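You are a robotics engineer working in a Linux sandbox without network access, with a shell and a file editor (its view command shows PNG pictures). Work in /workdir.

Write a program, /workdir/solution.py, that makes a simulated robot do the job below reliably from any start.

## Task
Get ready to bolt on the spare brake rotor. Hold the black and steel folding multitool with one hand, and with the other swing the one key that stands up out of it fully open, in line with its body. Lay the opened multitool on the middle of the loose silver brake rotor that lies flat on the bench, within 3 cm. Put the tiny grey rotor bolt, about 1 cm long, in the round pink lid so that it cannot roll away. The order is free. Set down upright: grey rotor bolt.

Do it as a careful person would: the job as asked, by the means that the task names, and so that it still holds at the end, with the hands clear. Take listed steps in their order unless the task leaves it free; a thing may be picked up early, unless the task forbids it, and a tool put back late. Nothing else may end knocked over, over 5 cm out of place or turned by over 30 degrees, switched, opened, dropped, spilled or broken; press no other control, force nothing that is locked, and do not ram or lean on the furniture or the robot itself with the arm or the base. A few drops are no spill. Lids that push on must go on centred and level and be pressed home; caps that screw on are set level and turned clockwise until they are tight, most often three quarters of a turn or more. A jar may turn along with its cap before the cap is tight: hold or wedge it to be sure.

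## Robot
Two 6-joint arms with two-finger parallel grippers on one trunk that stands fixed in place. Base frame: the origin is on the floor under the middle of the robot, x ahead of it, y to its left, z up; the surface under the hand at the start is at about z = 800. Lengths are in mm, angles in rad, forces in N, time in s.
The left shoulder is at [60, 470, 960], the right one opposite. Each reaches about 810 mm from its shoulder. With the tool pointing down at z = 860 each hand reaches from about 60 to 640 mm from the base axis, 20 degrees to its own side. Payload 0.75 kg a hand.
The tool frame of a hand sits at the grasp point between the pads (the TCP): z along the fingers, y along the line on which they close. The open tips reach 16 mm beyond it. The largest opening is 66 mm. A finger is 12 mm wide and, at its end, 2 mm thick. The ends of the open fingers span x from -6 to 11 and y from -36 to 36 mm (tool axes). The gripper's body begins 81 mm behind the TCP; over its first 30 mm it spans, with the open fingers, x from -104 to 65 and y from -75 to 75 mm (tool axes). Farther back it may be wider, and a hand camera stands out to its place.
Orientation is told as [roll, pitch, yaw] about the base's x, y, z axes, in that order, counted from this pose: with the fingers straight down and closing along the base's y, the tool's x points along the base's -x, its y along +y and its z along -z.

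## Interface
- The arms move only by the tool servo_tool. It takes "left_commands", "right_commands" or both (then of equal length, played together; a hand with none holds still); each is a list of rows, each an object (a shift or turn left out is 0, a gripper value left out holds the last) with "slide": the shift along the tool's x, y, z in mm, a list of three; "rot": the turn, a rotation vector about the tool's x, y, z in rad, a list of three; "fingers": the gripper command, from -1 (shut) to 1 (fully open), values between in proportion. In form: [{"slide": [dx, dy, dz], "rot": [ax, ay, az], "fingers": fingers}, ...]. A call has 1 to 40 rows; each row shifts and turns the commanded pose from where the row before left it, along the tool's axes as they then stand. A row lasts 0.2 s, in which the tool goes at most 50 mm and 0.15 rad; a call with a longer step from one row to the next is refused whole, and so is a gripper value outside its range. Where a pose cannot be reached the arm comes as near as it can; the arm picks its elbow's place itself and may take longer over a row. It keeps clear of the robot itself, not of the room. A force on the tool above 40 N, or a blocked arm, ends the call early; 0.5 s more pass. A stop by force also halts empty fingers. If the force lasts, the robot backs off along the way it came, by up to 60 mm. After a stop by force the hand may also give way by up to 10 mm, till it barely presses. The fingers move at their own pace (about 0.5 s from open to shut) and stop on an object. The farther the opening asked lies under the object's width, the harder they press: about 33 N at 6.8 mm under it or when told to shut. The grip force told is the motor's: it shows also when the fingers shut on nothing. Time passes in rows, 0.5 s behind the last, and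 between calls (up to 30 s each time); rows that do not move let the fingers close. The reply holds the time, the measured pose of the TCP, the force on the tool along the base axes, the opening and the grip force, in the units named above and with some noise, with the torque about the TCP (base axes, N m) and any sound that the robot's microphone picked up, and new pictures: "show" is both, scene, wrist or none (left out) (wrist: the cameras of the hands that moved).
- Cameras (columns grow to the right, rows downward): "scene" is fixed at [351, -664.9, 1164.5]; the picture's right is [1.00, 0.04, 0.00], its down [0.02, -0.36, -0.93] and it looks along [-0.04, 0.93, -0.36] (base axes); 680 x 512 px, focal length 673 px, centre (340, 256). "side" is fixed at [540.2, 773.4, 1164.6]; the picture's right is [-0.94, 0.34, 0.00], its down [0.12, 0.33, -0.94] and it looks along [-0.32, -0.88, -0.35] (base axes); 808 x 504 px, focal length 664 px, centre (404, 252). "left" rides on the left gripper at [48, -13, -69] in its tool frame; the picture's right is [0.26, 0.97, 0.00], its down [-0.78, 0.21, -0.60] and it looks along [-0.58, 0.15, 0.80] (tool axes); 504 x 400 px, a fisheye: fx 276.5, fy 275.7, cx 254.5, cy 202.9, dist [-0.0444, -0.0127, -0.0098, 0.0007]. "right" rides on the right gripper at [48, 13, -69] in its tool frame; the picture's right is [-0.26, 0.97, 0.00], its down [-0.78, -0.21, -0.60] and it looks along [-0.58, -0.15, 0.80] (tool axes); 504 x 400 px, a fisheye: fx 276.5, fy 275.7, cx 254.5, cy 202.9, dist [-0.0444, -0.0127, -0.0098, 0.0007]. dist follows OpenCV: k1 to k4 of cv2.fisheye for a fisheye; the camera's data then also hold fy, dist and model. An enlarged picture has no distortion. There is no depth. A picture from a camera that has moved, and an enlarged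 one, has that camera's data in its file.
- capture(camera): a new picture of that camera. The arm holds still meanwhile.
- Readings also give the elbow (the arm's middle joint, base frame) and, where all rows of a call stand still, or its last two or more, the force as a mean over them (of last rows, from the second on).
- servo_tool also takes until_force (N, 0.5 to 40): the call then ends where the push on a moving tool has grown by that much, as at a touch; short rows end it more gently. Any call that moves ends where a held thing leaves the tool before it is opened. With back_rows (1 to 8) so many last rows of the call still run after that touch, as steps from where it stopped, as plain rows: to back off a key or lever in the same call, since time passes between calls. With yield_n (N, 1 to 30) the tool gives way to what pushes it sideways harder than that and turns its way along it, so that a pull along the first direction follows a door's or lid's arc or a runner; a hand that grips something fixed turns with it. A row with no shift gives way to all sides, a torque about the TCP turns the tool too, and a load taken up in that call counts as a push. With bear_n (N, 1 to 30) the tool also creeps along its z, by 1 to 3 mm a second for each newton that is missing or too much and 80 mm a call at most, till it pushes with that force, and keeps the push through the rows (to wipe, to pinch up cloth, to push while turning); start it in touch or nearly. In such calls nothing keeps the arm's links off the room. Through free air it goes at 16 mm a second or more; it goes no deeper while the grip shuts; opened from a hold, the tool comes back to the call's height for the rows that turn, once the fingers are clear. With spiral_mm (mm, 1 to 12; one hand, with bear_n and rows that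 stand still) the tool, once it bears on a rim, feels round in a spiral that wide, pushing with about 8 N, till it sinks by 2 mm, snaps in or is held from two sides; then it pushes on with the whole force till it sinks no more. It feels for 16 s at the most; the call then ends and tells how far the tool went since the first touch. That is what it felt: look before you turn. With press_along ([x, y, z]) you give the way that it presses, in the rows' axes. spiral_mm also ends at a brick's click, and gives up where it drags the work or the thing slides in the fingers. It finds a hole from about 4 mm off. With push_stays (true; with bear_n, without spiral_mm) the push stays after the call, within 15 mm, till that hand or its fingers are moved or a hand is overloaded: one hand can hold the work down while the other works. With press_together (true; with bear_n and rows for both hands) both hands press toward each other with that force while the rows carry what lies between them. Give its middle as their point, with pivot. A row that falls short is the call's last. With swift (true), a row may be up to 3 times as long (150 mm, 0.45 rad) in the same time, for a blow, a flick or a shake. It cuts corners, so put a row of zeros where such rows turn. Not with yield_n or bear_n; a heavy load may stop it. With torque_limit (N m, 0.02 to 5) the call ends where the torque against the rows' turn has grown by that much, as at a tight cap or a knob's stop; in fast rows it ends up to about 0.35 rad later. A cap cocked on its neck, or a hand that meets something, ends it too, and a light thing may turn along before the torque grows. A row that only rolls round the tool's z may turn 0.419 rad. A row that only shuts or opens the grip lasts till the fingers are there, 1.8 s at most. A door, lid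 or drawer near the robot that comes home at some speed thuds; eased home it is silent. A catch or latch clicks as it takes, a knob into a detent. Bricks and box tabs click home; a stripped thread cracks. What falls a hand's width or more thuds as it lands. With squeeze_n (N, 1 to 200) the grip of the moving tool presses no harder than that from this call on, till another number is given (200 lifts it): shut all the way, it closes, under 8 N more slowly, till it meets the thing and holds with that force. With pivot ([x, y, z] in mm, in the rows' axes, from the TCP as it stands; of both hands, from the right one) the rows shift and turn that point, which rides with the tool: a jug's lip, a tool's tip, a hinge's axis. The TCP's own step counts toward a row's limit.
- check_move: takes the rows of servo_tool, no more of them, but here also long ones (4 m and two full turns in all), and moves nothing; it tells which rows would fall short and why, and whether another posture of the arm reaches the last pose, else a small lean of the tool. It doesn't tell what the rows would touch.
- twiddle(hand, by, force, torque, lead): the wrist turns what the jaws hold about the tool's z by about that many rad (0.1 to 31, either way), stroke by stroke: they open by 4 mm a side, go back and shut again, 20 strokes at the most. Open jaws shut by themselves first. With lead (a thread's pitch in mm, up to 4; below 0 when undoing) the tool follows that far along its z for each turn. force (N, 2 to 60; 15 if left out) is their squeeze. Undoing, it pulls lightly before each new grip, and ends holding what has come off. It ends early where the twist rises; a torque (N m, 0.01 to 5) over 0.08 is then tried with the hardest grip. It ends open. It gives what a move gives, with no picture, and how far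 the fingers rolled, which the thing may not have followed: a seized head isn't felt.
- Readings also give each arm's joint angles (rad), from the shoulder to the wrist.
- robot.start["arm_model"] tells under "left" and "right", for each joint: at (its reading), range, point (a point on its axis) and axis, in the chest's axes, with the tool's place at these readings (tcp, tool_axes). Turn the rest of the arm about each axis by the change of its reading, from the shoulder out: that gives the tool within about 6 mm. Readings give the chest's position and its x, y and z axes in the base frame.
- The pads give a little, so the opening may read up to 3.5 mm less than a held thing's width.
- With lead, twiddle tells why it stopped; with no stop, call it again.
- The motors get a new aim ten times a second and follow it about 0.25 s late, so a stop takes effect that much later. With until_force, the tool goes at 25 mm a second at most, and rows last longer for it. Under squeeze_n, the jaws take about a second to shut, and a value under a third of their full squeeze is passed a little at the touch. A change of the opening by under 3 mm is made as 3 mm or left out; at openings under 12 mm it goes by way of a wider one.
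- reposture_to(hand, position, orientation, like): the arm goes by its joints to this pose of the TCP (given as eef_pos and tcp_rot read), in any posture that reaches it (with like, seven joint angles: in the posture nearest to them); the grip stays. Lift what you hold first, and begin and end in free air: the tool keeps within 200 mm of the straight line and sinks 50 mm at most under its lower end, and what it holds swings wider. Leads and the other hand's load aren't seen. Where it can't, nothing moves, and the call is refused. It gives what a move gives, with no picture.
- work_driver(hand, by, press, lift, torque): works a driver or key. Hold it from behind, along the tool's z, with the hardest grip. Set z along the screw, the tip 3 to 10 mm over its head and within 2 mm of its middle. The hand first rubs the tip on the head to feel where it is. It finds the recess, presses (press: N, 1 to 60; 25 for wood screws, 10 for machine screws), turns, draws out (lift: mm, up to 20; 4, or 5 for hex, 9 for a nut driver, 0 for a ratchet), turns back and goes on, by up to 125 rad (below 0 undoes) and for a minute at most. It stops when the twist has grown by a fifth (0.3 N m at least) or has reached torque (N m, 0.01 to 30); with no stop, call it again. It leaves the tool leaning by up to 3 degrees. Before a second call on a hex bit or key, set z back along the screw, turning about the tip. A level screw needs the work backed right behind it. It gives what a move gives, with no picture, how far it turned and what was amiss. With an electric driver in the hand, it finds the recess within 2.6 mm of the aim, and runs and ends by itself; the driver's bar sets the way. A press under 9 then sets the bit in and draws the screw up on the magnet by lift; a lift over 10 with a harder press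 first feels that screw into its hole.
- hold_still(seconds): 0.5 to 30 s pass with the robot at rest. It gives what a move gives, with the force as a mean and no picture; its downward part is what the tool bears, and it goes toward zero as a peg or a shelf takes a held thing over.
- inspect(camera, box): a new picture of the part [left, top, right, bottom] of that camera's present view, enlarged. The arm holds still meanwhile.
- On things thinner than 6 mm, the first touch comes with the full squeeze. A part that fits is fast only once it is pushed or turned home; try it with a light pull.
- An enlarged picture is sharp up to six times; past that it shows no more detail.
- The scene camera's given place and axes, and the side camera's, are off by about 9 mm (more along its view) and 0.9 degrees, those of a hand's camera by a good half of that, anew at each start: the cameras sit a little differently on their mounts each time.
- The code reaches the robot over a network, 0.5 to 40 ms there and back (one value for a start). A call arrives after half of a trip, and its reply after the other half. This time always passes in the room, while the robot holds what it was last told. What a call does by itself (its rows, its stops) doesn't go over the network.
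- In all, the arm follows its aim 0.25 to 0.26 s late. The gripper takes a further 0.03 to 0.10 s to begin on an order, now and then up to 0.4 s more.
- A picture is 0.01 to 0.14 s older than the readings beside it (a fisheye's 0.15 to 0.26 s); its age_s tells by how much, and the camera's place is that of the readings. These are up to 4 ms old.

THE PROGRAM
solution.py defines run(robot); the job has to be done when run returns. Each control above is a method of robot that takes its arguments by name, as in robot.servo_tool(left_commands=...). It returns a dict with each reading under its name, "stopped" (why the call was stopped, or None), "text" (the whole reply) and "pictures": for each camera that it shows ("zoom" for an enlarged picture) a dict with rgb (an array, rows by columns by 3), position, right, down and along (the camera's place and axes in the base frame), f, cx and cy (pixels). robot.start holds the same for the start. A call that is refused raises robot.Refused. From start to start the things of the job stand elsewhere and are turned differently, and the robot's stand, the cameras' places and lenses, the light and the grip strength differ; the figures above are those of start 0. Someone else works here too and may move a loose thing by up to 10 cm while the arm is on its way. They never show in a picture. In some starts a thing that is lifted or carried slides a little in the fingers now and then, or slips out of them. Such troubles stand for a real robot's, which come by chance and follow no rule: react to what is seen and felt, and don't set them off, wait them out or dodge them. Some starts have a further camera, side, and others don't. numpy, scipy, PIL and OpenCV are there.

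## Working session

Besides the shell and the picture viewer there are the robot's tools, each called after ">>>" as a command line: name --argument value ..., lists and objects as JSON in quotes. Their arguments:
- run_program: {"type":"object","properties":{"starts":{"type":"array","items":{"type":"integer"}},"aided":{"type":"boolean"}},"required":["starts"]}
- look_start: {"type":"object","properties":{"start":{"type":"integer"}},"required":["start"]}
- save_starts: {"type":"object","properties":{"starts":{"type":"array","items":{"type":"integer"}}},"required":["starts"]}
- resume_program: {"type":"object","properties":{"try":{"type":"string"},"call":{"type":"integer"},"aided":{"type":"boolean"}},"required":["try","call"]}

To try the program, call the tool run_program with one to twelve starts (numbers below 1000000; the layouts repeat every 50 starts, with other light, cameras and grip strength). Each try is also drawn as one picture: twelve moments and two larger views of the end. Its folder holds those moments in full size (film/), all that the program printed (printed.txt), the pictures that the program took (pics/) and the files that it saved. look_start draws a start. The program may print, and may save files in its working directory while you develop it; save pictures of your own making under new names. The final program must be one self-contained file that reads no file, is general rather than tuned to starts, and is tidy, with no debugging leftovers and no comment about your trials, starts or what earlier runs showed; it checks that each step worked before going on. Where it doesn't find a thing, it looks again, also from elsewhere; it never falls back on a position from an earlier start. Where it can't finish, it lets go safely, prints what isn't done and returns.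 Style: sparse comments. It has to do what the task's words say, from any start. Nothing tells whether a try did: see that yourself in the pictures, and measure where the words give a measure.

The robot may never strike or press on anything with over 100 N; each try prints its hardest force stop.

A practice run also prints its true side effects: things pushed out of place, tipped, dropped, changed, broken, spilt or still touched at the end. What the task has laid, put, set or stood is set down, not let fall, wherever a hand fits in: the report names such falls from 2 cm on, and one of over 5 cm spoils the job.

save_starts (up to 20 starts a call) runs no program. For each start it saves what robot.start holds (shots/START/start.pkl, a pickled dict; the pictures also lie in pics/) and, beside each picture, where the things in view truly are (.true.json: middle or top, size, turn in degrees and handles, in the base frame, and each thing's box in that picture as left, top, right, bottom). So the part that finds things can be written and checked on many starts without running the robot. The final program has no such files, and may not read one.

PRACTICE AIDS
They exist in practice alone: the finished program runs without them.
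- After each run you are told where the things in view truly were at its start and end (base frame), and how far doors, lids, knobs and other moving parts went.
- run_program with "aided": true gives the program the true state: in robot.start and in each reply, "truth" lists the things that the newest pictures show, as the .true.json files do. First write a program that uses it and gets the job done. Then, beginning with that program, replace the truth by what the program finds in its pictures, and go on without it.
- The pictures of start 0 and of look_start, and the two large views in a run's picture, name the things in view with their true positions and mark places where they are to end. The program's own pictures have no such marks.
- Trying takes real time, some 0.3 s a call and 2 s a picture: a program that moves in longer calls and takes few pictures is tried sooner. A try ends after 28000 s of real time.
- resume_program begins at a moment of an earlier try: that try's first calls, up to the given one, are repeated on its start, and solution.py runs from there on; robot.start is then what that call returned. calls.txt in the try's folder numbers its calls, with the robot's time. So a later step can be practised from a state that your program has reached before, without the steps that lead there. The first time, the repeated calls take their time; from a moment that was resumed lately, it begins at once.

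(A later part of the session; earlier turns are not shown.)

```bash
cd /workdir; mkdir -p v; cat > mont.py <<'E'
import sys,cv2,numpy as np
def mont(files,out,cols,scale=1.0,labels=None):
    ims=[cv2.imread(f) if isinstance(f,str) else f for f in files]
    h=max(i.shape[0] for i in ims);w=max(i.shape[1] for i in ims)
    rows=(len(ims)+cols-1)//cols
    M=np.zeros((rows*h,cols*w,3),np.uint8)
    for k,i in enumerate(ims):
        i=i.copy()
        if labels: cv2.putText(i,str(labels[k]),(5,22),0,0.7,(0,255,255),2)
        M[k//cols*h:k//cols*h+i.shape[0],k%cols*w:k%cols*w+i.shape[1]]=i
    if scale!=1: M=cv2.resize(M,None,fx=scale,fy=scale,interpolation=cv2.INTER_AREA)
    cv2.imwrite(out,M)
if __name__=='__main__':
    mont(sys.argv[4:],sys.argv[1],int(sys.argv[2]),float(sys.argv[3]),[f.split('/')[-1][:-4] for f in sys.argv[4:]])
E
python3 -c "
from mont import *
mont([f'shots/{s}/pics/000_scene.png' for s in range(1,13)],'v/a.png',4,0.7,list(range(1,13)))
"
python3 -c "
import pickle
for s in range(50):
    d=pickle.load(open(f'shots/{s}/start.pkl','rb'))
    p=d['pictures']['scene'];q=d['pictures']['side']
    print(s,p['position'],p['along'].round(2),p['f'],p['rgb'].shape[:2],q['position'],q['f'],d['left_eef_pos'],d['right_eef_pos'],d['chest position'][2])
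"
```

```text
0 [ 351.  -664.9 1164.5] [-0.04  0.93 -0.36] 672.7 (512, 680) [ 540.2  773.4 1164.6] 664.3 [345.4, 77.6, 966.4] [307.0, -177.3, 1093.4] 959.9
1 [ 787.5 -662.4 1190.1] [-0.62  0.68 -0.39] 703.4 (512, 680) [ 353.   639.1 1274. ] 678.5 [353.0, 30.1, 985.8] [304.1, -321.4, 1046.3] 960.1
2 [ 808.1   67.7 1573.7] [-0.62 -0.11 -0.78] 703.4 (512, 680) [ 732.8 -599.3 1237. ] 651.0 [346.9, 70.7, 995.8] [392.7, -288.1, 1004.8] 960.2
3 [ 792.7 -509.6 1161.9] [-0.63  0.68 -0.36] 674.8 (512, 680) [-298.7 -412.2 1162.9] 692.4 [333.2, 120.6, 1048.7] [371.4, -192.3, 992.4] 960.0
4 [ 810.4 -379.6 1197. ] [-0.66  0.62 -0.41] 668.9 (512, 680) [   5.2  844.4 1197.6] 688.4 [319.8, 152.3, 1024.9] [271.5, -101.4, 1065.7] 960.2
5 [ 635.2 -661.1 1072.1] [-0.36  0.9  -0.22] 703.4 (512, 680) [ 100.1  755.3 1140.4] 692.4 [385.4, 162.2, 966.6] [264.1, -118.8, 1080.2] 960.0
6 [ 426.9 -817.1 1092.5] [-0.07  0.97 -0.21] 703.4 (512, 680) [ 270.4  789.8 1136. ] 656.5 [351.7, 36.7, 965.3] [404.9, -350.0, 1093.3] 960.0
7 [ 664.3  602.9 1347.2] [-0.47 -0.69 -0.55] 685.9 (512, 680) [-313.7 -440.2 1274. ] 692.4 [346.9, 71.5, 1003.8] [456.9, -355.2, 1038.1] 960.0
8 [ 897.3 -516.2 1131.2] [-0.67  0.67 -0.3 ] 703.4 (512, 680) [ 855.  1033.  1132.8] 692.4 [327.9, 714.2, 990.8] [314.8, -162.2, 1081.1] 960.1
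9 [ 610.3 -780.7 1096.6] [-0.35  0.9  -0.26] 698.0 (512, 680) [   4.1 -759.  1083.1] 692.4 [287.6, 38.7, 1046.7] [437.8, -346.1, 1008.2] 960.1
10 [ 745.  -543.8 1357.4] [-0.48  0.65 -0.59] 675.5 (512, 680) [ 510.6  749.3 1165.3] 637.3 [348.7, 61.3, 1006.3] [362.8, -313.1, 1012.7] 960.1
11 [ 142.  -722.7 1082.1] [ 0.2   0.95 -0.23] 703.4 (512, 680) [ 729.  -619.3 1103.3] 692.4 [324.5, 142.7, 1059.7] [275.7, -89.1, 1059.2] 960.0
12 [ 848.5 -343.4 1337.6] [-0.71  0.43 -0.56] 689.5 (512, 680) [ 326.9 -709.  1199.2] 666.9 [280.9, 74.2, 1077.9] [371.5, -192.2, 1000.4] 960.1
13 [ 330.9 -570.5 1312.6] [-0.1   0.82 -0.57] 703.4 (512, 680) [ 476.2  766.7 1067.1] 692.4 [315.6, 161.3, 1050.1] [312.2, -167.8, 1076.1] 960.1
14 [ 703.4 -415.5 1481.3] [-0.37  0.53 -0.76] 703.4 (512, 680) [ 163.8 -679.  1144.1] 688.7 [347.0, 68.7, 965.8] [319.8, -152.1, 1057.0] 959.8
15 [ 663.7  591.7 1329.3] [-0.4  -0.75 -0.53] 703.4 (512, 680) [ 511.2 -727.5 1104.7] 692.4 [287.4, 42.6, 1051.2] [346.1, -235.3, 1082.2] 959.9
16 [ 843.4 -349.  1319.9] [-0.63  0.51 -0.58] 648.3 (512, 680) [ 177.3 -648.9 1141.5] 692.4 [349.2, 58.2, 965.3] [305.7, -179.2, 1065.2] 960.1
17 [ 563.4 -591.1 1162.3] [-0.36  0.86 -0.36] 687.3 (512, 680) [ 852.7  636.7 1138.9] 692.4 [278.0, 83.8, 1057.8] [306.7, -177.0, 1071.2] 959.8
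18 [ 824.   371.9 1460.2] [-0.64 -0.42 -0.64] 680.9 (512, 680) [ 634.4 -701.2 1078.6] 686.8 [348.8, 59.4, 965.9] [429.8, -296.0, 1002.3] 960.0
19 [ 589.9 -664.4 1267.4] [-0.39  0.78 -0.49] 599.7 (512, 680) [ 850.   556.5 1268.4] 692.4 [324.1, 143.5, 1016.1] [274.5, -94.9, 1065.7] 959.9
20 [ 919.  -439.9 1066.4] [-0.79  0.58 -0.2 ] 703.4 (512, 680) [ 389.4 -699.  1097.6] 679.9 [366.9, 201.7, 1038.0] [274.9, -92.6, 1067.7] 960.0
21 [ 570.4 -712.1 1109. ] [-0.27  0.92 -0.28] 703.4 (512, 680) [-203.1 -478.3 1109.6] 692.4 [335.1, 113.7, 1014.2] [349.8, -229.7, 1022.2] 960.1
22 [ 733.4  422.9 1458.4] [-0.57 -0.51 -0.64] 703.4 (512, 680) [ 244.5 -763.9 1065.1] 692.4 [279.3, 79.6, 1075.9] [310.9, -170.2, 1078.2] 959.9
23 [ 579.8 -603.  1359.6] [-0.35  0.69 -0.63] 688.5 (512, 680) [ 461.6  793.8 1285.5] 692.4 [339.8, 99.1, 1027.7] [357.5, -217.6, 1068.6] 959.9
24 [ 837.4 -420.6 1363. ] [-0.61  0.53 -0.6 ] 663.0 (512, 680) [ 639.   714.  1085.2] 692.4 [314.8, 163.0, 1044.8] [333.0, -119.4, 1003.8] 959.9
25 [-331.9 -742.1 1499.9] [ 0.56  0.68 -0.47] 703.4 (512, 680) [ 816.5 -501.8 1213.7] 640.5 [305.9, 178.6, 1078.4] [334.2, -116.8, 1053.9] 960.1
26 [ 559.5 -706.2 1177.8] [-0.29  0.88 -0.38] 692.6 (512, 680) [ 100.7  684.7 1178.4] 692.4 [339.9, 100.0, 1036.0] [346.6, -234.9, 1064.1] 959.9
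27 [ 298.8 -766.5 1127.5] [ 0.04  0.95 -0.31] 701.7 (512, 680) [ 333.5  737.9 1128.8] 667.2 [345.7, 77.5, 1021.3] [304.1, -182.3, 1086.1] 960.0
28 [ 813.3 -510.6 1181.8] [-0.58  0.71 -0.39] 659.9 (512, 680) [  49.  1169.5 1281.1] 692.4 [417.0, 315.4, 1015.7] [342.3, -89.1, 997.4] 960.0
29 [ 740.8 -625.  1154.8] [-0.48  0.8  -0.34] 689.3 (512, 680) [ 144.6 -697.2 1155. ] 692.4 [325.1, 140.5, 1040.4] [387.2, -156.5, 966.1] 960.0
30 [ 663.  -494.4 1259.2] [-0.48  0.75 -0.47] 684.5 (512, 680) [ 172.  1123.1 1398.5] 692.4 [403.3, 318.8, 1004.6] [340.9, -94.8, 989.6] 960.0
31 [ 664.1 -559.9 1239.6] [-0.44  0.76 -0.47] 691.8 (512, 680) [ 759.3  652.  1245.7] 692.4 [354.3, 222.9, 1051.4] [280.9, -72.1, 1076.6] 959.9
32 [ 824.6  200.8 1554.4] [-0.63 -0.11 -0.77] 679.9 (512, 680) [ 751.2 -533.1 1111.2] 692.4 [315.4, 162.1, 1091.0] [339.4, -99.7, 1032.9] 960.0
33 [ 665.1  582.4 1377.9] [-0.44 -0.67 -0.59] 645.6 (512, 680) [ 330.5 -709.4 1134. ] 692.4 [273.2, 97.1, 1057.4] [403.3, -238.5, 1010.5] 959.8
34 [ 230.1 -822.2 1157.6] [ 0.22  0.92 -0.32] 703.4 (512, 680) [ 843.6  632.6 1157.5] 692.4 [278.6, 79.4, 1082.6] [424.0, -291.4, 1029.1] 960.1
35 [ 382.1 -736.3 1159.6] [-0.09  0.94 -0.34] 679.7 (512, 680) [-274.3  550.6 1211.4] 692.4 [373.6, 255.6, 1028.6] [337.9, -105.5, 1017.1] 960.0
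36 [ 533.3 -637.7 1135. ] [-0.27  0.91 -0.31] 703.4 (512, 680) [-244.2 -383.8 1219.8] 692.4 [342.3, 90.5, 1020.9] [304.1, -182.1, 1077.3] 960.1
37 [ 777.6 -413.7 1486. ] [-0.56  0.45 -0.69] 636.3 (512, 680) [ 463.3 -819.9 1087.8] 692.4 [350.0, 50.9, 1024.8] [393.3, -333.0, 1064.1] 960.0
38 [ 362.2 -673.9 1114.7] [-0.16  0.94 -0.29] 687.0 (512, 680) [ 718.9  629.3 1259. ] 692.4 [378.6, 177.7, 999.5] [279.2, -78.4, 1083.8] 960.1
39 [ 671.4  550.5 1502.3] [-0.34 -0.6  -0.73] 654.9 (512, 680) [ 564.  -749.4 1074.5] 692.4 [349.7, 55.3, 1000.6] [417.0, -281.3, 1016.6] 959.9
40 [ 572.1 -626.  1069.9] [-0.29  0.94 -0.2 ] 703.4 (512, 680) [ 184.6  870.7 1069.8] 692.4 [332.2, 121.5, 1026.6] [261.2, -125.9, 1094.7] 960.1
41 [ 321.8 -754.2 1199. ] [ 0.01  0.92 -0.39] 682.0 (512, 680) [-220.6 -517.3 1199.8] 692.4 [338.2, 106.3, 1036.8] [395.6, -271.8, 1071.2] 960.1
42 [ 893.  -538.2 1134.4] [-0.64  0.7  -0.32] 703.4 (512, 680) [ 338.5 -751.7 1080.1] 692.4 [345.8, 77.2, 966.5] [352.5, -224.4, 1052.0] 959.9
43 [ 747.5 -631.  1122.9] [-0.55  0.78 -0.3 ] 697.9 (512, 680) [ 203.4  682.5 1122.8] 676.3 [325.1, 139.9, 999.1] [326.8, -135.9, 1024.2] 960.0
44 [  43.8 -732.  1228.7] [ 0.39  0.83 -0.41] 687.0 (512, 680) [ 234.4  785.6 1228.3] 601.3 [350.7, 44.7, 992.4] [391.2, -308.2, 1003.8] 959.9
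45 [ 668.4 -743.6 1234.6] [-0.39  0.81 -0.45] 613.5 (512, 680) [ 863.5  583.2 1111.5] 692.4 [335.9, 112.5, 999.6] [310.7, -169.2, 1091.0] 960.1
46 [ 723.8 -592.6 1151.1] [-0.53  0.78 -0.34] 681.7 (512, 680) [ 601.  1192.5 1235.7] 692.4 [281.6, 70.1, 1086.9] [308.6, -174.4, 1092.8] 960.0
47 [ 832.6 -407.9 1334.7] [-0.65  0.49 -0.58] 612.4 (512, 680) [ 768.   636.1 1175.5] 692.4 [358.1, 216.0, 1061.6] [328.0, -132.9, 1017.5] 960.3
48 [-172.8 -270.5 1580. ] [ 0.59  0.33 -0.74] 561.1 (512, 680) [ 731.8  991.9 1413. ] 692.4 [344.0, 83.3, 966.2] [420.9, -349.5, 1030.4] 960.1
49 [ 827.  -238.3 1424.4] [-0.65  0.3  -0.7 ] 647.5 (512, 680) [-155.4 -549.6 1175.7] 692.4 [278.3, 80.3, 1055.0] [359.2, -214.1, 1040.0] 959.9
```

View /workdir/v/a.png

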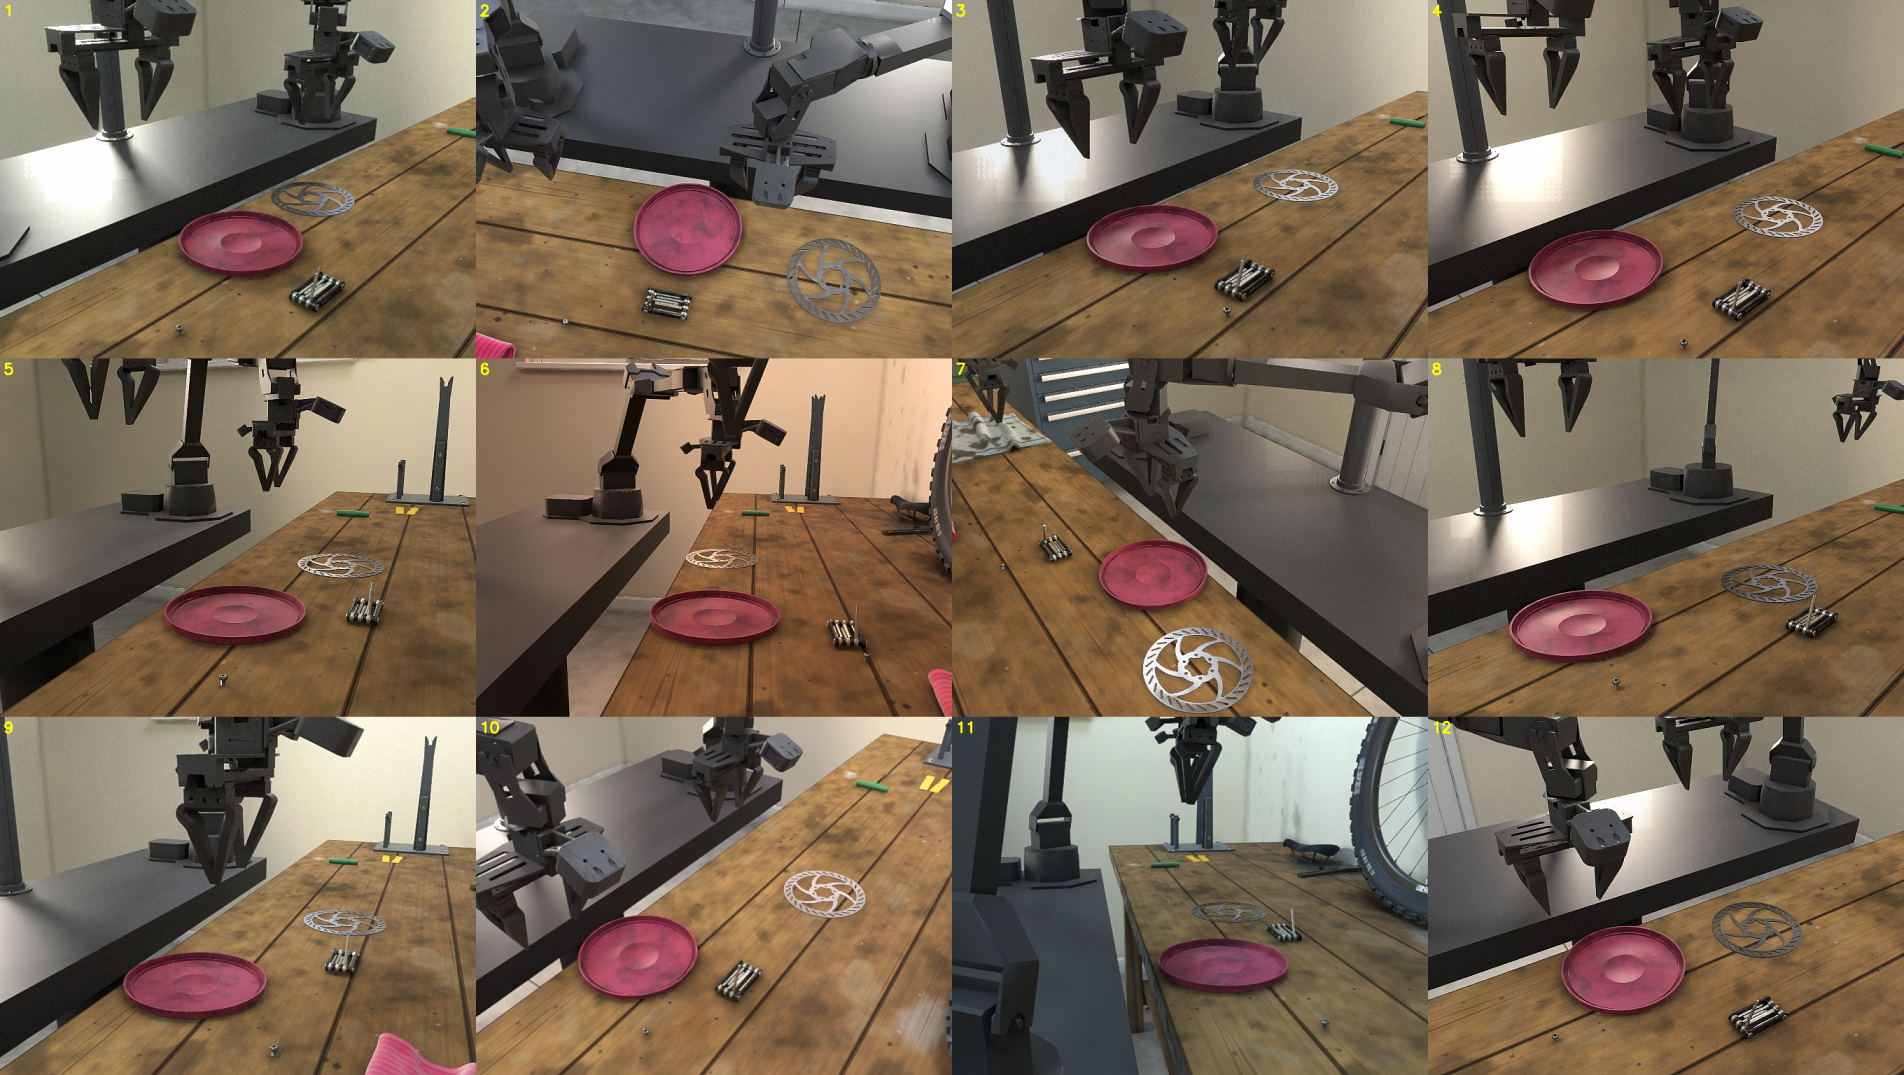

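```bash
cd /workdir; cat > solution.py <<'E'
import numpy as np
def run(robot):
    s=robot.start
    print(s.keys())
    print(s['truth'])
    def proj(p,X):
        d=np.array(X,float)-p['position']
        return p['cx']+p['f']*(d@p['right'])/(d@p['along']),p['cy']+p['f']*(d@p['down'])/(d@p['along'])
    T={t['name']:t for t in s['truth']} if isinstance(s['truth'],list) else None
    for cam in ('scene','side'):
        p=s['pictures'][cam]
        for n,h in (('folding multitool',55),('spare bolt',40),('pink tub lid',110)):
            u,v=proj(p,T[n]['centre'])
            try:
                r=robot.inspect(camera=cam,box=[int(u-h),int(v-h*.75),int(u+h),int(v+h*.75)])
            except robot.Refused as e:
                print(e);continue
            z=r['pictures']['zoom']
            print(cam,n,{k:(x.shape if k=='rgb' else x) for k,x in z.items()})
    print(r['text'])
E
```

```text
(no output)
```

>>> run_program --starts '[0]' --aided true

```text
start 0: the program ran to its end; ended at 0 s after 6 calls; force stops 0; side effects: none; picture: runs/004_start0/film.png
truly, at the start (base frame, mm): folding multitool middle [504.0, -90.0, 807.0], turned -90.0 degrees; star key middle [512.0, -116.0, 821.0], turned to 70.0 degrees (shut 0.0, open 180.0); slotted brake rotor middle [397.0, 266.0, 801.0], turned 16.0 degrees; spare bolt middle [350.0, -213.0, 805.0], turned -108.0 degrees; pink lid top [330.0, -19.0, 802.0], turned -109.0 degrees; pink tub lid middle [330.0, -19.0, 806.0], turned -109.0 degrees; four millimetre key middle [496.0, -75.0, 807.0], turned to -0.0 degrees (shut 0.0, open 180.0); five millimetre key middle [507.0, -78.0, 807.0], turned to -0.0 degrees (shut 0.0, open 180.0); thinnest hex key middle [517.0, -68.0,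 807.0], turned to -0.0 degrees (shut 0.0, open 180.0); three millimetre key middle [490.0, -109.0, 807.0], turned to -0.0 degrees (shut 0.0, open 180.0); cross-head key middle [501.0, -108.0, 807.0], turned to -0.0 degrees (shut 0.0, open 180.0)
truly, at the end (base frame, mm): folding multitool middle [504.0, -90.0, 807.0], turned -90.0 degrees; star key middle [512.0, -116.0, 821.0], turned to 70.0 degrees (shut 0.0, open 180.0); slotted brake rotor middle [397.0, 266.0, 801.0], turned 16.0 degrees; spare bolt middle [350.0, -213.0, 805.0], turned -108.0 degrees; pink lid top [330.0, -19.0, 802.0], turned -109.0 degrees; pink tub lid middle [330.0, -19.0, 806.0], turned -109.0 degrees; four millimetre key middle [496.0, -75.0, 807.0], turned to -0.0 degrees (shut 0.0, open 180.0); five millimetre key middle [507.0, -78.0, 807.0], turned to -0.0 degrees (shut 0.0, open 180.0); thinnest hex key middle [517.0, -68.0, 807.0], turned to -0.0 degrees (shut 0.0, open 180.0); three millimetre key middle [490.0, -109.0, 807.0], turned to -0.0 degrees (shut 0.0, open 180.0); cross-head key middle [501.0, -108.0, 807.0], turned to -0.0 degrees (shut 0.0, open 180.0)
truly, parts that move: star key turns from 0 (shut) to 180 (open) degrees: 70 at the start, 70 to 70 on the way, 70 at the end; four millimetre key turns from 0 (shut) to 180 (open) degrees: -0 at the start, -0 to -0 on the way, -0 at the end; five millimetre key turns from 0 (shut) to 180 (open) degrees: -0 at the start, -0 to -0 on the way, -0 at the end; thinnest hex key turns from 0 (shut) to 180 (open) degrees: -0 at the start, -0 to -0 on the way, -0 at the end; three millimetre key turns from 0 (shut) to 180 (open) degrees: -0 at the start, -0 to -0 on the way, -0 at the end; cross-head key turns from 0 (shut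) to 180 (open) degrees: -0 at the start, -0 to -0 on the way, -0 at the end
], 'pivot': [496.0, -59.0, 807.0], 'now': -0.0, 'shut_open': [0.0, 180.0]}, {'name': 'five millimetre key', 'centre': [507.0, -78.0, 807.0], 'moves': 'turns', 'axis': [-1.0, 0.0, 0.0], 'pivot': [507.0, -59.0, 807.0], 'now': -0.0, 'shut_open': [0.0, 180.0]}, {'name': 'thinnest hex key', 'centre': [517.0, -68.0, 807.0], 'moves': 'turns', 'axis': [-1.0, 0.0, 0.0], 'pivot': [517.0, -59.0, 807.0], 'now': -0.0, 'shut_open': [0.0, 180.0]}, {'name': 'three millimetre key', 'centre': [490.0, -109.0, 807.0], 'moves': 'turns', 'axis': [1.0, 0.0, 0.0], 'pivot': [490.0, -121.0, 807.0], 'now': -0.0, 'shut_open': [0.0, 180.0]}, {'name': 'cross-head key', 'centre': [501.0, -108.0, 807.0], 'moves': 'turns', 'axis': [1.0, 0.0, 0.0], 'pivot': [501.0, -121.0, 807.0], 'now': -0.0, 'shut_open': [0.0, 180.0]}]
scene folding multitool {'position': array([ 351. , -664.9, 1164.5]), 'right': array([0.9991, 0.0419, 0.    ]), 'down': array([ 0.0151, -0.3603, -0.9327]), 'along': array([-0.0391,  0.9319, -0.3606]), 'f': 4158.6, 'cx': -772.7, 'cy': -553.8, 'age_s': 0.052, 'rgb': (512, 680, 3)}
scene spare bolt {'position': array([ 351. , -664.9, 1164.5]), 'right': array([0.9991, 0.0419, 0.    ]), 'down': array([ 0.0151, -0.3603, -0.9327]), 'along': array([-0.0391,  0.9319, -0.3606]), 'f': 5718.1, 'cx': 161.5, 'cy': -1529.0, 'age_s': 0.028, 'rgb': (512, 680, 3)}
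scene pink tub lid {'position': array([ 351. , -664.9, 1164.5]), 'right': array([0.9991, 0.0419, 0.    ]), 'down': array([ 0.0151, -0.3603, -0.9327]), 'along': array([-0.0391,  0.9319, -0.3606]), 'f': 2079.3, 'cx': 324.5, 'cy': -29.9, 'age_s': 0.038, 'rgb': (512, 680, 3)}
side folding multitool {'position': array([ 540.2,  773.4, 1164.6]), 'right': array([-0.9392,  0.3434,  0.    ]), 'down': array([ 0.121 ,  0.331 , -0.9359]), 'along': array([-0.3213, -0.879 , -0.3524]), 'f': 4033.6, 'cx': 1588.1, 'cy': 54.7, 'age_s': 0.051, 'rgb': (504, 808, 3)}
side spare bolt {'position': array([ 540.2,  773.4, 1164.6]), 'right': array([-0.9392,  0.3434,  0.    ]), 'down': array([ 0.121 ,  0.331 , -0.9359]), 'along': array([-0.3213, -0.879 , -0.3524]), 'f': 5579.9, 'cx': 1252.4, 'cy': 327.6, 'age_s': 0.028, 'rgb': (504, 808, 3)}
side pink tub lid {'position': array([ 540.2,  773.4, 1164.6]), 'right': array([-0.9392,  0.3434,  0.    ]), 'down': array([ 0.121 ,  0.331 , -0.9359]), 'along': array([-0.3213, -0.879 , -0.3524]), 'f': 2029.0, 'cx': 575.1, 'cy': 143.6, 'age_s': 0.048, 'rgb': (504, 808, 3)}
3.05 times; it has an f, cx and cy of its own
```

```bash
cd /workdir; ls runs/004_start0 runs/004_start0/*/; cat runs/004_start0/calls.txt; python3 mont.py v/a.png 3 0.8 runs/004_start0/pics/*zoom*.png
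```

```text
runs/004_start0:
calls.txt
film
film.png
pics
printed.txt
solution.py

runs/004_start0/film/:
00_0s.png
01_0s.png
02_0s.png
03_0s.png
04_0s.png
05_0s.png
06_0s.png
07_0s.png
08_0s.png
09_0s.png
10_0s.png
11_0s.png

runs/004_start0/pics/:
000_left.json
000_left.png
000_right.json
000_right.png
000_scene.json
000_scene.png
000_side.json
000_side.png
001_zoom.json
001_zoom.png
002_zoom.json
002_zoom.png
003_zoom.json
003_zoom.png
004_zoom.json
004_zoom.png
005_zoom.json
005_zoom.png
006_zoom.json
006_zoom.png
1 0.1 s inspect
2 0.1 s inspect
3 0.1 s inspect
4 0.1 s inspect
5 0.1 s inspect
6 0.1 s inspect
```

View /workdir/v/a.png

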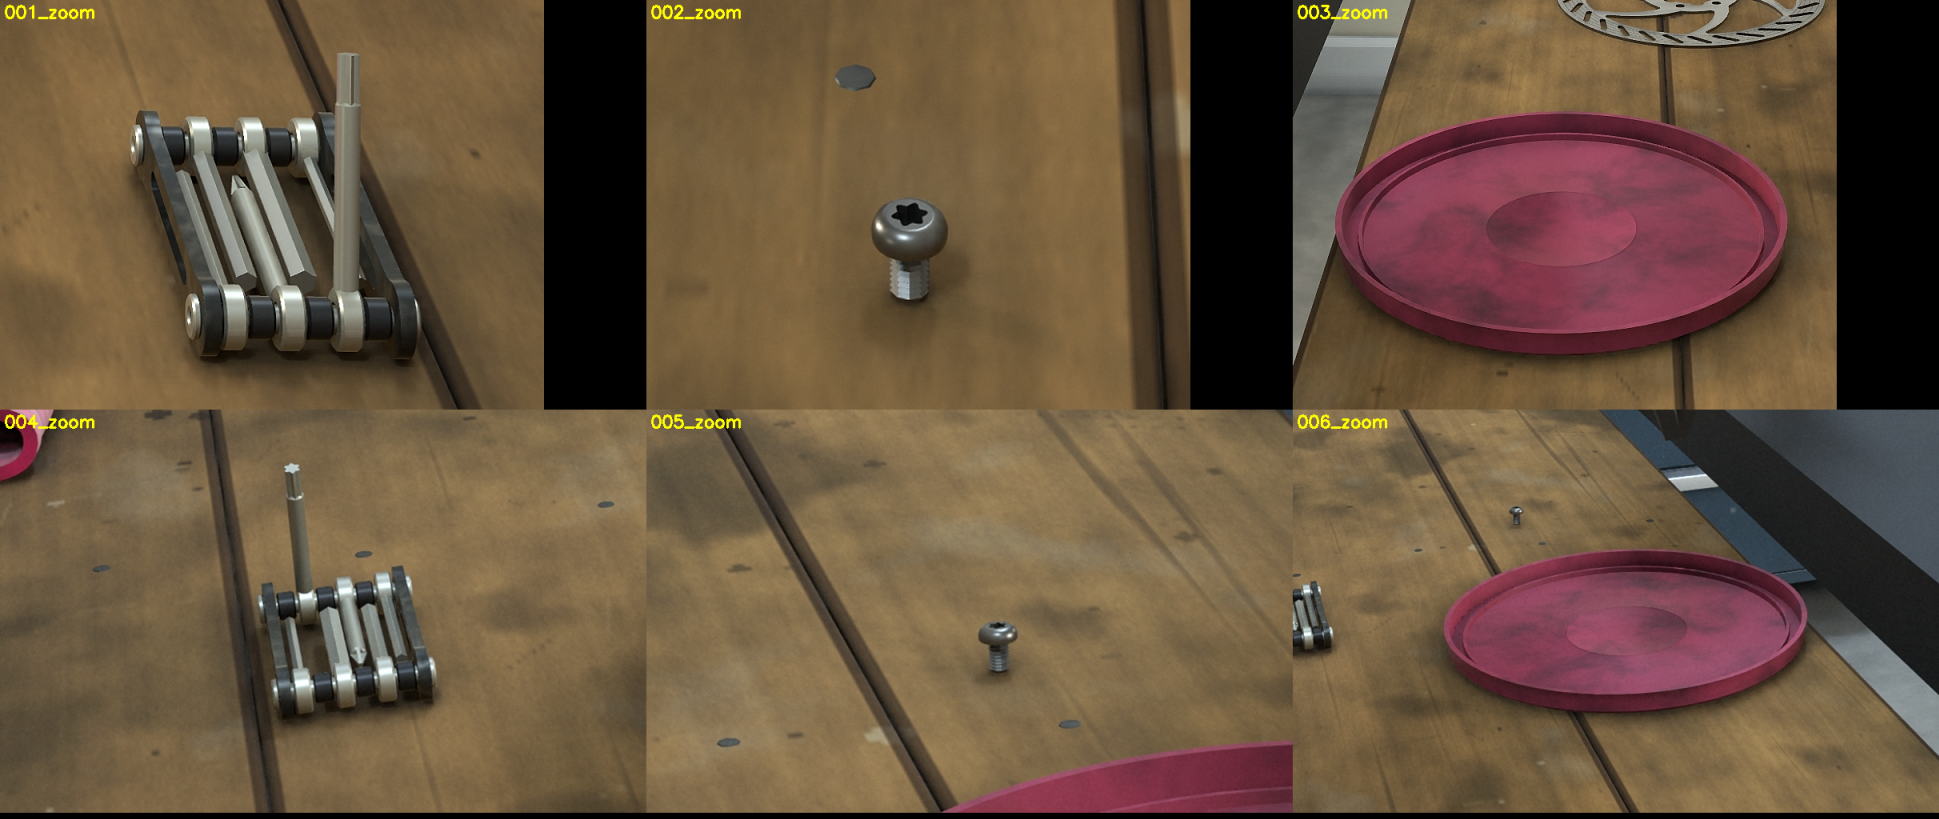

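```bash
cd /workdir; mkdir -p src; cat > src/x_base.py <<'E'
import numpy as np, cv2, pickle
from scipy.spatial.transform import Rotation as Rot
np.set_printoptions(precision=2,suppress=True,linewidth=200)
R0=np.diag([-1.,1,-1])
def rpy2R(r): return Rot.from_euler('xyz',r).as_matrix()@R0
def R2rpy(R): return Rot.from_matrix(R@R0).as_euler('xyz')
def rv(R): return Rot.from_matrix(R).as_rotvec()
def ex(v): return Rot.from_rotvec(v).as_matrix()
class Arm:
    def __init__(s,robot,name):
        s.robot=robot;s.name=name;s.read(robot.start);s.cp=s.p.copy();s.cR=s.R.copy()
    def read(s,r):
        s.r=r;s.p=np.array(r[s.name+'_eef_pos']);s.R=rpy2R(r[s.name+'_tcp_rot']);s.F=np.array(r[s.name+'_contact_force']);s.w=r[s.name+'_gripper_width']
    def rows(s,p,R,v=30,w=0.12,f=None):
        p=np.array(p,float);d=p-s.cp;a=rv(s.cR.T@R)
        n=int(max(1,np.ceil(np.linalg.norm(d)/v),np.ceil(np.linalg.norm(a)/w)))
        out=[];Rc=s.cR
        for i in range(n):
            row={'slide':(Rc.T@d/n).tolist(),'rot':(a/n).tolist()}
            if f is not None: row['fingers']=f
            out.append(row);Rc=Rc@ex(a/n)
        s.cp=p;s.cR=R
        return out
    def send(s,rows,**k):
        r=s.robot.servo_tool(**{s.name+'_commands':rows},**k);s.read(r)
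        print(s.name,'t',r['time_s'],'cmd',s.cp,'err',s.p-s.cp,'rot',np.degrees(rv(s.R@s.cR.T)),'F',s.F,'w',s.w,r[s.name+'_finger_force'],r['stopped'])
        return r
    def go(s,p,R=None,v=30,w=0.12,f=None,**k):
        return s.send(s.rows(p,s.cR if R is None else R,v,w,f),**k)
E
cat > src/e1.py <<'E'
def run(robot):
    T={t['name']:t for t in robot.start['truth']}
    A=Arm(robot,'right');b=np.array(T['spare bolt']['centre'])
    R=rpy2R([0,0,0.7])
    r=A.go(b+[0,0,150],R,show='wrist');print(r['text'])
    for i in range(3): A.send([{}])
    A.go(b+[0,0,70],show='wrist')
    for d in ([1,0,0],)*5+([-1,0,0],)*5+([0,1,0],)*5+([0,-1,0],)*5+([0,0,-1],)*5+([0,0,1],)*5:
        A.go(A.cp+d)
    A.go(b+[0,0,45],show='wrist')
    for f in (0,-0.5,-1):
        A.send([{'fingers':f}]*3,show='wrist')
    r=robot.inspect(camera='right',box=[170,70,340,220]);print({k:v for k,v in r['pictures']['zoom'].items() if k!='rgb'})
    s=robot.start['pictures']['scene']
    def proj(p,X):
        d=np.array(X,float)-p['position']
        return p['cx']+p['f']*(d@p['right'])/(d@p['along']),p['cy']+p['f']*(d@p['down'])/(d@p['along'])
    for yaw in (0,np.pi/2):
        A.go(b+[60,30,80],rpy2R([0,0,yaw]))
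        u,v=proj(s,A.p+[0,0,60]);h=170
        robot.inspect(camera='scene',box=[int(u-h),int(v-h*.75),int(u+h),int(v+h*.75)])
E
cat src/x_base.py src/e1.py > solution.py
```

```text
(no output)
```

>>> run_program --starts '[0]' --aided true

```text
start 0: the program ran to its end; ended at 36 s after 44 calls; force stops 0; side effects: none; picture: runs/005_start0/film.png
truly, at the start (base frame, mm): folding multitool middle [504.0, -90.0, 807.0], turned -90.0 degrees; star key middle [512.0, -116.0, 821.0], turned to 70.0 degrees (shut 0.0, open 180.0); slotted brake rotor middle [397.0, 266.0, 801.0], turned 16.0 degrees; spare bolt middle [350.0, -213.0, 805.0], turned -108.0 degrees; pink lid top [330.0, -19.0, 802.0], turned -109.0 degrees; pink tub lid middle [330.0, -19.0, 806.0], turned -109.0 degrees; four millimetre key middle [496.0, -75.0, 807.0], turned to -0.0 degrees (shut 0.0, open 180.0); five millimetre key middle [507.0, -78.0, 807.0], turned to -0.0 degrees (shut 0.0, open 180.0); thinnest hex key middle [517.0, -68.0, 807.0], turned to -0.0 degrees (shut 0.0, open 180.0); three millimetre key middle [490.0, -109.0, 807.0], turned to -0.0 degrees (shut 0.0, open 180.0); cross-head key middle [501.0, -108.0, 807.0], turned to -0.0 degrees (shut 0.0, open 180.0)
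truly, at the end (base frame, mm): folding multitool middle [504.0, -90.0, 807.0], turned -90.0 degrees; star key middle [512.0, -116.0, 821.0], turned to 70.0 degrees (shut 0.0, open 180.0); slotted brake rotor middle [397.0, 266.0, 801.0], turned 16.0 degrees; spare bolt middle [350.0, -213.0, 805.0], turned -108.0 degrees; pink lid top [330.0, -19.0, 802.0], turned -109.0 degrees; three millimetre key middle [490.0, -109.0, 807.0], turned to -0.0 degrees (shut 0.0, open 180.0); cross-head key middle [501.0, -108.0, 807.0], turned to -0.0 degrees (shut 0.0, open 180.0); four millimetre key middle [496.0, -75.0, 807.0], turned to -0.0 degrees (shut 0.0, open 180.0); five millimetre key middle [507.0, -78.0, 807.0], turned to -0.0 degrees (shut 0.0, open 180.0); thinnest hex key middle [517.0, -68.0, 807.0], turned to -0.0 degrees (shut 0.0, open 180.0); pink tub lid middle [330.0, -19.0, 806.0], turned -109.0 degrees; pink rag middle [624.0, -424.0, 816.0], its own corners [[625.0, -274.0, 803.0], [603.0, -524.0, 803.0], [605.0, -567.0, 806.0], [737.0, -359.0, 808.0]], 38% lying open; combination pliers middle [761.0, -357.0, 805.0], turned -173.0 degrees; pliers handle middle [757.0, -375.0, 805.0], turned to 0.0 degrees (shut 0.0, open 32.0); cable adjuster middle [819.0, -201.0, 804.0], turned 132.0 degrees; long cap bolt middle [786.0, -399.0, 803.0], turned -167.0 degrees
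truly, parts that move: star key turns from 0 (shut) to 180 (open) degrees: 70 at the start, 70 to 70 on the way, 70 at the end; four millimetre key turns from 0 (shut) to 180 (open) degrees: -0 at the start, -0 to -0 on the way, -0 at the end; five millimetre key turns from 0 (shut) to 180 (open) degrees: -0 at the start, -0 to -0 on the way, -0 at the end; thinnest hex key turns from 0 (shut) to 180 (open) degrees: -0 at the start, -0 to -0 on the way, -0 at the end; three millimetre key turns from 0 (shut) to 180 (open) degrees: -0 at the start, -0 to -0 on the way, -0 at the end; cross-head key turns from 0 (shut) to 180 (open) degrees: -0 at the start, -0 to -0 on the way, -0 at the end; pliers handle turns from 0 (shut) to 32 (open) degrees: 0 at the start, 0 to 0 on the way, 0 at the end
4] w 66.0 0.1 None
right t 17.2 cmd [ 350. -210.  875.] err [-0.5  1.5  1.4] rot [ 0.16 -0.01 -0.11] F [-5.3 -4.2  0.5] w 66.0 0.0 None
right t 17.9 cmd [ 350. -211.  875.] err [-0.5  2.5  1.4] rot [ 0.16 -0.01 -0.11] F [1.  1.1 2. ] w 66.0 0.1 None
right t 18.6 cmd [ 350. -212.  875.] err [-0.2  2.4  1.1] rot [ 0.09  0.07 -0.11] F [5.6 6.2 3.2] w 66.0 0.0 None
right t 19.3 cmd [ 350. -213.  875.] err [-0.2  3.1  1. ] rot [ 0.09  0.07 -0.11] F [4.2 4.9 1.4] w 66.0 0.2 None
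right t 20.0 cmd [ 350. -213.  874.] err [0.1 2.5 1.7] rot [ 0.09  0.07 -0.11] F [3.4 3.5 2.6] w 66.0 0.1 None
right t 20.7 cmd [ 350. -213.  873.] err [0.6 2.3 2.2] rot [ 0.16 -0.01 -0.11] F [3.8 5.6 3.4] w 66.0 0.1 None
right t 21.4 cmd [ 350. -213.  872.] err [0.8 2.2 3.1] rot [ 0.2  -0.06 -0.11] F [3.  3.9 3. ] w 66.0 0.1 None
right t 22.2 cmd [ 350. -213.  871.] err [1.1 2.2 3.9] rot [ 0.27 -0.15 -0.11] F [2.2 4.6 4.3] w 66.0 0.0 None
right t 22.9 cmd [ 350. -213.  870.] err [1.  2.2 3.9] rot [ 0.35 -0.23 -0.11] F [3.6 4.7 3.4] w 66.0 0.1 None
right t 23.6 cmd [ 350. -213.  871.] err [0.7 2.  2.2] rot [ 0.42 -0.32  0.  ] F [2.3 2.2 2.6] w 66.0 0.1 None
right t 24.3 cmd [ 350. -213.  872.] err [0.3 1.6 1.1] rot [ 0.35 -0.23  0.  ] F [ 1.6  2.4 -0.6] w 66.0 0.1 None
right t 25.0 cmd [ 350. -213.  873.] err [0.2 1.5 0.1] rot [ 0.27 -0.15  0.  ] F [ 0.9  2.3 -0.1] w 66.0 0.1 None
right t 25.7 cmd [ 350. -213.  874.] err [-0.1  1.  -0.9] rot [ 0.16 -0.01  0.  ] F [-2.  -0.6 -0.8] w 66.0 0.1 None
right t 26.4 cmd [ 350. -213.  875.] err [-0.5  0.6 -1.9] rot [0.09 0.07 0.  ] F [-1.2 -2.1 -1.8] w 66.0 0.1 None
right t 27.1 cmd [ 350. -213.  850.] err [1.4 2.1 6.2] rot [ 0.68 -0.63 -0.11] F [1.2 1.3 5.8] w 66.0 0.0 None
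right t 28.5 cmd [ 350. -213.  850.] err [1.  1.9 4.8] rot [ 0.53 -0.45 -0.11] F [-0.7 -0.8  4.8] w 32.9 0.0 None
right t 29.8 cmd [ 350. -213.  850.] err [0.3 2.1 4. ] rot [ 0.75 -0.27  0.  ] F [0.8 1.  5.6] w 17.0 0.0 None
right t 31.1 cmd [ 350. -213.  850.] err [0.5 1.2 4. ] rot [ 0.49 -0.41  0.12] F [-0.8 -0.5  4.5] w 0.0 25.9 None
{'position': array([ 304.5, -234. ,  922.4]), 'right': array([-0.43,  0.9 ,  0.  ]), 'down': array([0.72, 0.34, 0.61]), 'along': array([ 0.55,  0.26, -0.8 ]), 'f': 712.9, 'cx': 250.2, 'cy': 426.5, 'age_s': 0.155}
right t 32.8 cmd [ 410. -183.  885.] err [-2.3  0.7  1.6] rot [ 0.4  -0.23  0.52] F [-13.9 -10.6  -0.7] w 0.0 26.0 None
right t 36.3 cmd [ 410. -183.  885.] err [0.  1.4 2.6] rot [ 0.52 -0.12 -0.22] F [-7.4 -6.4  1. ] w 0.0 25.4 None
```

```bash
cd /workdir; head -48 runs/005_start0/printed.txt | cut -c1-170; ls runs/005_start0/pics/*.png; python3 mont.py v/a.png 3 0.9 $(ls runs/005_start0/pics/*.png | grep -v 000_)
```

```text
right t 1.8 cmd [ 350. -213.  955.] err [-0.3  1.6  7.7] rot [ 0.53 -0.45 -0.34] F [0.1 0.6 6.3] w 66.0 0.0 None
time_s: 1.8
left_eef_pos: [345.8, 77.9, 966.5]
left_tcp_rot: [0.01, 0.005, -0.002]
left_contact_force: [-0.8, 1.4, -0.4]
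left_moment: [-0.11, 0.04, -0.02]
left_gripper_width: 66.0
left_finger_force: 0.1
left_joint angles: [0.942, 0.471, 0.0, 1.213, -0.002, 1.47, 0.939]
left_elbow: [171.1, 317.1, 1200.1]
right_eef_pos: [349.7, -211.4, 962.7]
right_tcp_rot: [0.002, -0.012, 0.694]
right_contact_force: [0.1, 0.6, 6.3]
right_moment: [-0.19, 0.19, -0.01]
right_gripper_width: 66.0
right_finger_force: 0.0
right_joint angles: [0.728, 0.133, 0.0, 1.731, 0.002, 1.265, 0.031]
right_elbow: [133.9, -404.2, 1248.9]
right joints allow a turn about the tool's z of: [2.967, -2.967]
chest position: [0.0, 0.0, 959.9]
chest axes: [[1.0, 0.0, 0.0], [0.0, 1.0, 0.0], [0.0, 0.0, 1.0]]
right t 2.5 cmd [ 350. -213.  955.] err [-0.4  1.4  6.8] rot [ 0.53 -0.45 -0.11] F [0.4 1.6 6.4] w 66.0 0.1 None
right t 3.2 cmd [ 350. -213.  955.] err [-0.4  1.3  6.5] rot [ 0.53 -0.45 -0.11] F [-0.1  1.8  6.3] w 66.0 0.1 None
right t 3.9 cmd [ 350. -213.  955.] err [-0.5  1.1  6.3] rot [ 0.46 -0.36 -0.11] F [0.6 1.8 5.7] w 66.0 0.0 None
right t 5.0 cmd [ 350. -213.  875.] err [1.6 2.3 7.5] rot [ 0.6  -0.54 -0.23] F [1.9 1.7 5.9] w 66.0 0.2 None
right t 5.7 cmd [ 351. -213.  875.] err [0.4 1.8 5.1] rot [ 0.46 -0.37 -0.17] F [-2.7 -2.   4. ] w 66.0 0.0 None
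right t 6.5 cmd [ 352. -213.  875.] err [-0.7  1.7  3.5] rot [ 0.27 -0.15  0.  ] F [-5.9 -4.4  2.3] w 66.0 0.0 None
right t 7.2 cmd [ 353. -213.  875.] err [-2.   1.4  2.8] rot [ 0.24 -0.1  -0.11] F [-9.4 -8.2  0.6] w 66.0 0.1 None
right t 7.9 cmd [ 354. -213.  875.] err [-1.8  1.3  2.7] rot [ 0.24 -0.1  -0.11] F [-12.6  -9.1  -0.8] w 66.0 0.0 None
right t 8.6 cmd [ 355. -213.  875.] err [-2.   0.9  2.5] rot [ 0.24 -0.1  -0.11] F [-11.2  -9.3  -0.3] w 66.0 0.0 None
right t 9.3 cmd [ 354. -213.  875.] err [-0.9  1.   2.6] rot [ 0.27 -0.15 -0.11] F [-5.7 -5.4  1.1] w 66.0 0.0 None
right t 10.0 cmd [ 353. -213.  875.] err [0.2 1.  2.6] rot [ 0.27 -0.15 -0.11] F [-3.  -3.2  1.1] w 66.0 0.1 None
right t 10.7 cmd [ 352. -213.  875.] err [1.2 1.  2.5] rot [ 0.27 -0.15 -0.11] F [0.2 0.1 2.6] w 66.0 0.1 None
right t 11.4 cmd [ 351. -213.  875.] err [2.  1.  2.4] rot [ 0.24 -0.1  -0.11] F [4.4 2.9 3.6] w 66.0 0.0 None
right t 12.2 cmd [ 350. -213.  875.] err [2.2 1.2 1.5] rot [ 0.16 -0.01 -0.11] F [5.  3.3 2.5] w 66.0 0.0 None
right t 12.9 cmd [ 350. -212.  875.] err [1.9 0.2 1.3] rot [ 0.16 -0.01 -0.11] F [ 0.6 -1.7  1.5] w 66.0 0.0 None
right t 13.6 cmd [ 350. -211.  875.] err [ 1.3 -0.1  1.3] rot [ 0.16 -0.01 -0.11] F [-2.4 -3.2  0.2] w 66.0 0.1 None
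right t 14.3 cmd [ 350. -210.  875.] err [ 0.6 -0.3  1.4] rot [ 0.16 -0.01 -0.11] F [-1.8 -3.6  1.2] w 66.0 0.1 None
right t 15.0 cmd [ 350. -209.  875.] err [ 0.3 -0.9  1.4] rot [ 0.16 -0.01 -0.11] F [-6.1 -5.6  0.8] w 66.0 0.0 None
right t 15.7 cmd [ 350. -208.  875.] err [-0.6 -0.7  1.4] rot [ 0.16 -0.01 -0.11] F [-8.6 -9.5  0.4] w 66.0 0.1 None
right t 16.4 cmd [ 350. -209.  875.] err [-0.5  0.4  1.4] rot [ 0.16 -0.01 -0.11] F [-4.1 -4.1  0.4] w 66.0 0.1 None
right t 17.2 cmd [ 350. -210.  875.] err [-0.5  1.5  1.4] rot [ 0.16 -0.01 -0.11] F [-5.3 -4.2  0.5] w 66.0 0.0 None
right t 17.9 cmd [ 350. -211.  875.] err [-0.5  2.5  1.4] rot [ 0.16 -0.01 -0.11] F [1.  1.1 2. ] w 66.0 0.1 None
right t 18.6 cmd [ 350. -212.  875.] err [-0.2  2.4  1.1] rot [ 0.09  0.07 -0.11] F [5.6 6.2 3.2] w 66.0 0.0 None
right t 19.3 cmd [ 350. -213.  875.] err [-0.2  3.1  1. ] rot [ 0.09  0.07 -0.11] F [4.2 4.9 1.4] w 66.0 0.2 None
right t 20.0 cmd [ 350. -213.  874.] err [0.1 2.5 1.7] rot [ 0.09  0.07 -0.11] F [3.4 3.5 2.6] w 66.0 0.1 None
right t 20.7 cmd [ 350. -213.  873.] err [0.6 2.3 2.2] rot [ 0.16 -0.01 -0.11] F [3.8 5.6 3.4] w 66.0 0.1 None
right t 21.4 cmd [ 350. -213.  872.] err [0.8 2.2 3.1] rot [ 0.2  -0.06 -0.11] F [3.  3.9 3. ] w 66.0 0.1 None
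runs/005_start0/pics/000_left.png
runs/005_start0/pics/000_right.png
runs/005_start0/pics/000_scene.png
runs/005_start0/pics/000_side.png
runs/005_start0/pics/001_right.png
runs/005_start0/pics/005_right.png
runs/005_start0/pics/040_right.png
runs/005_start0/pics/042_right.png
runs/005_start0/pics/043_right.png
runs/005_start0/pics/044_right.png
runs/005_start0/pics/045_zoom.png
runs/005_start0/pics/048_zoom.png
runs/005_start0/pics/050_zoom.png
```

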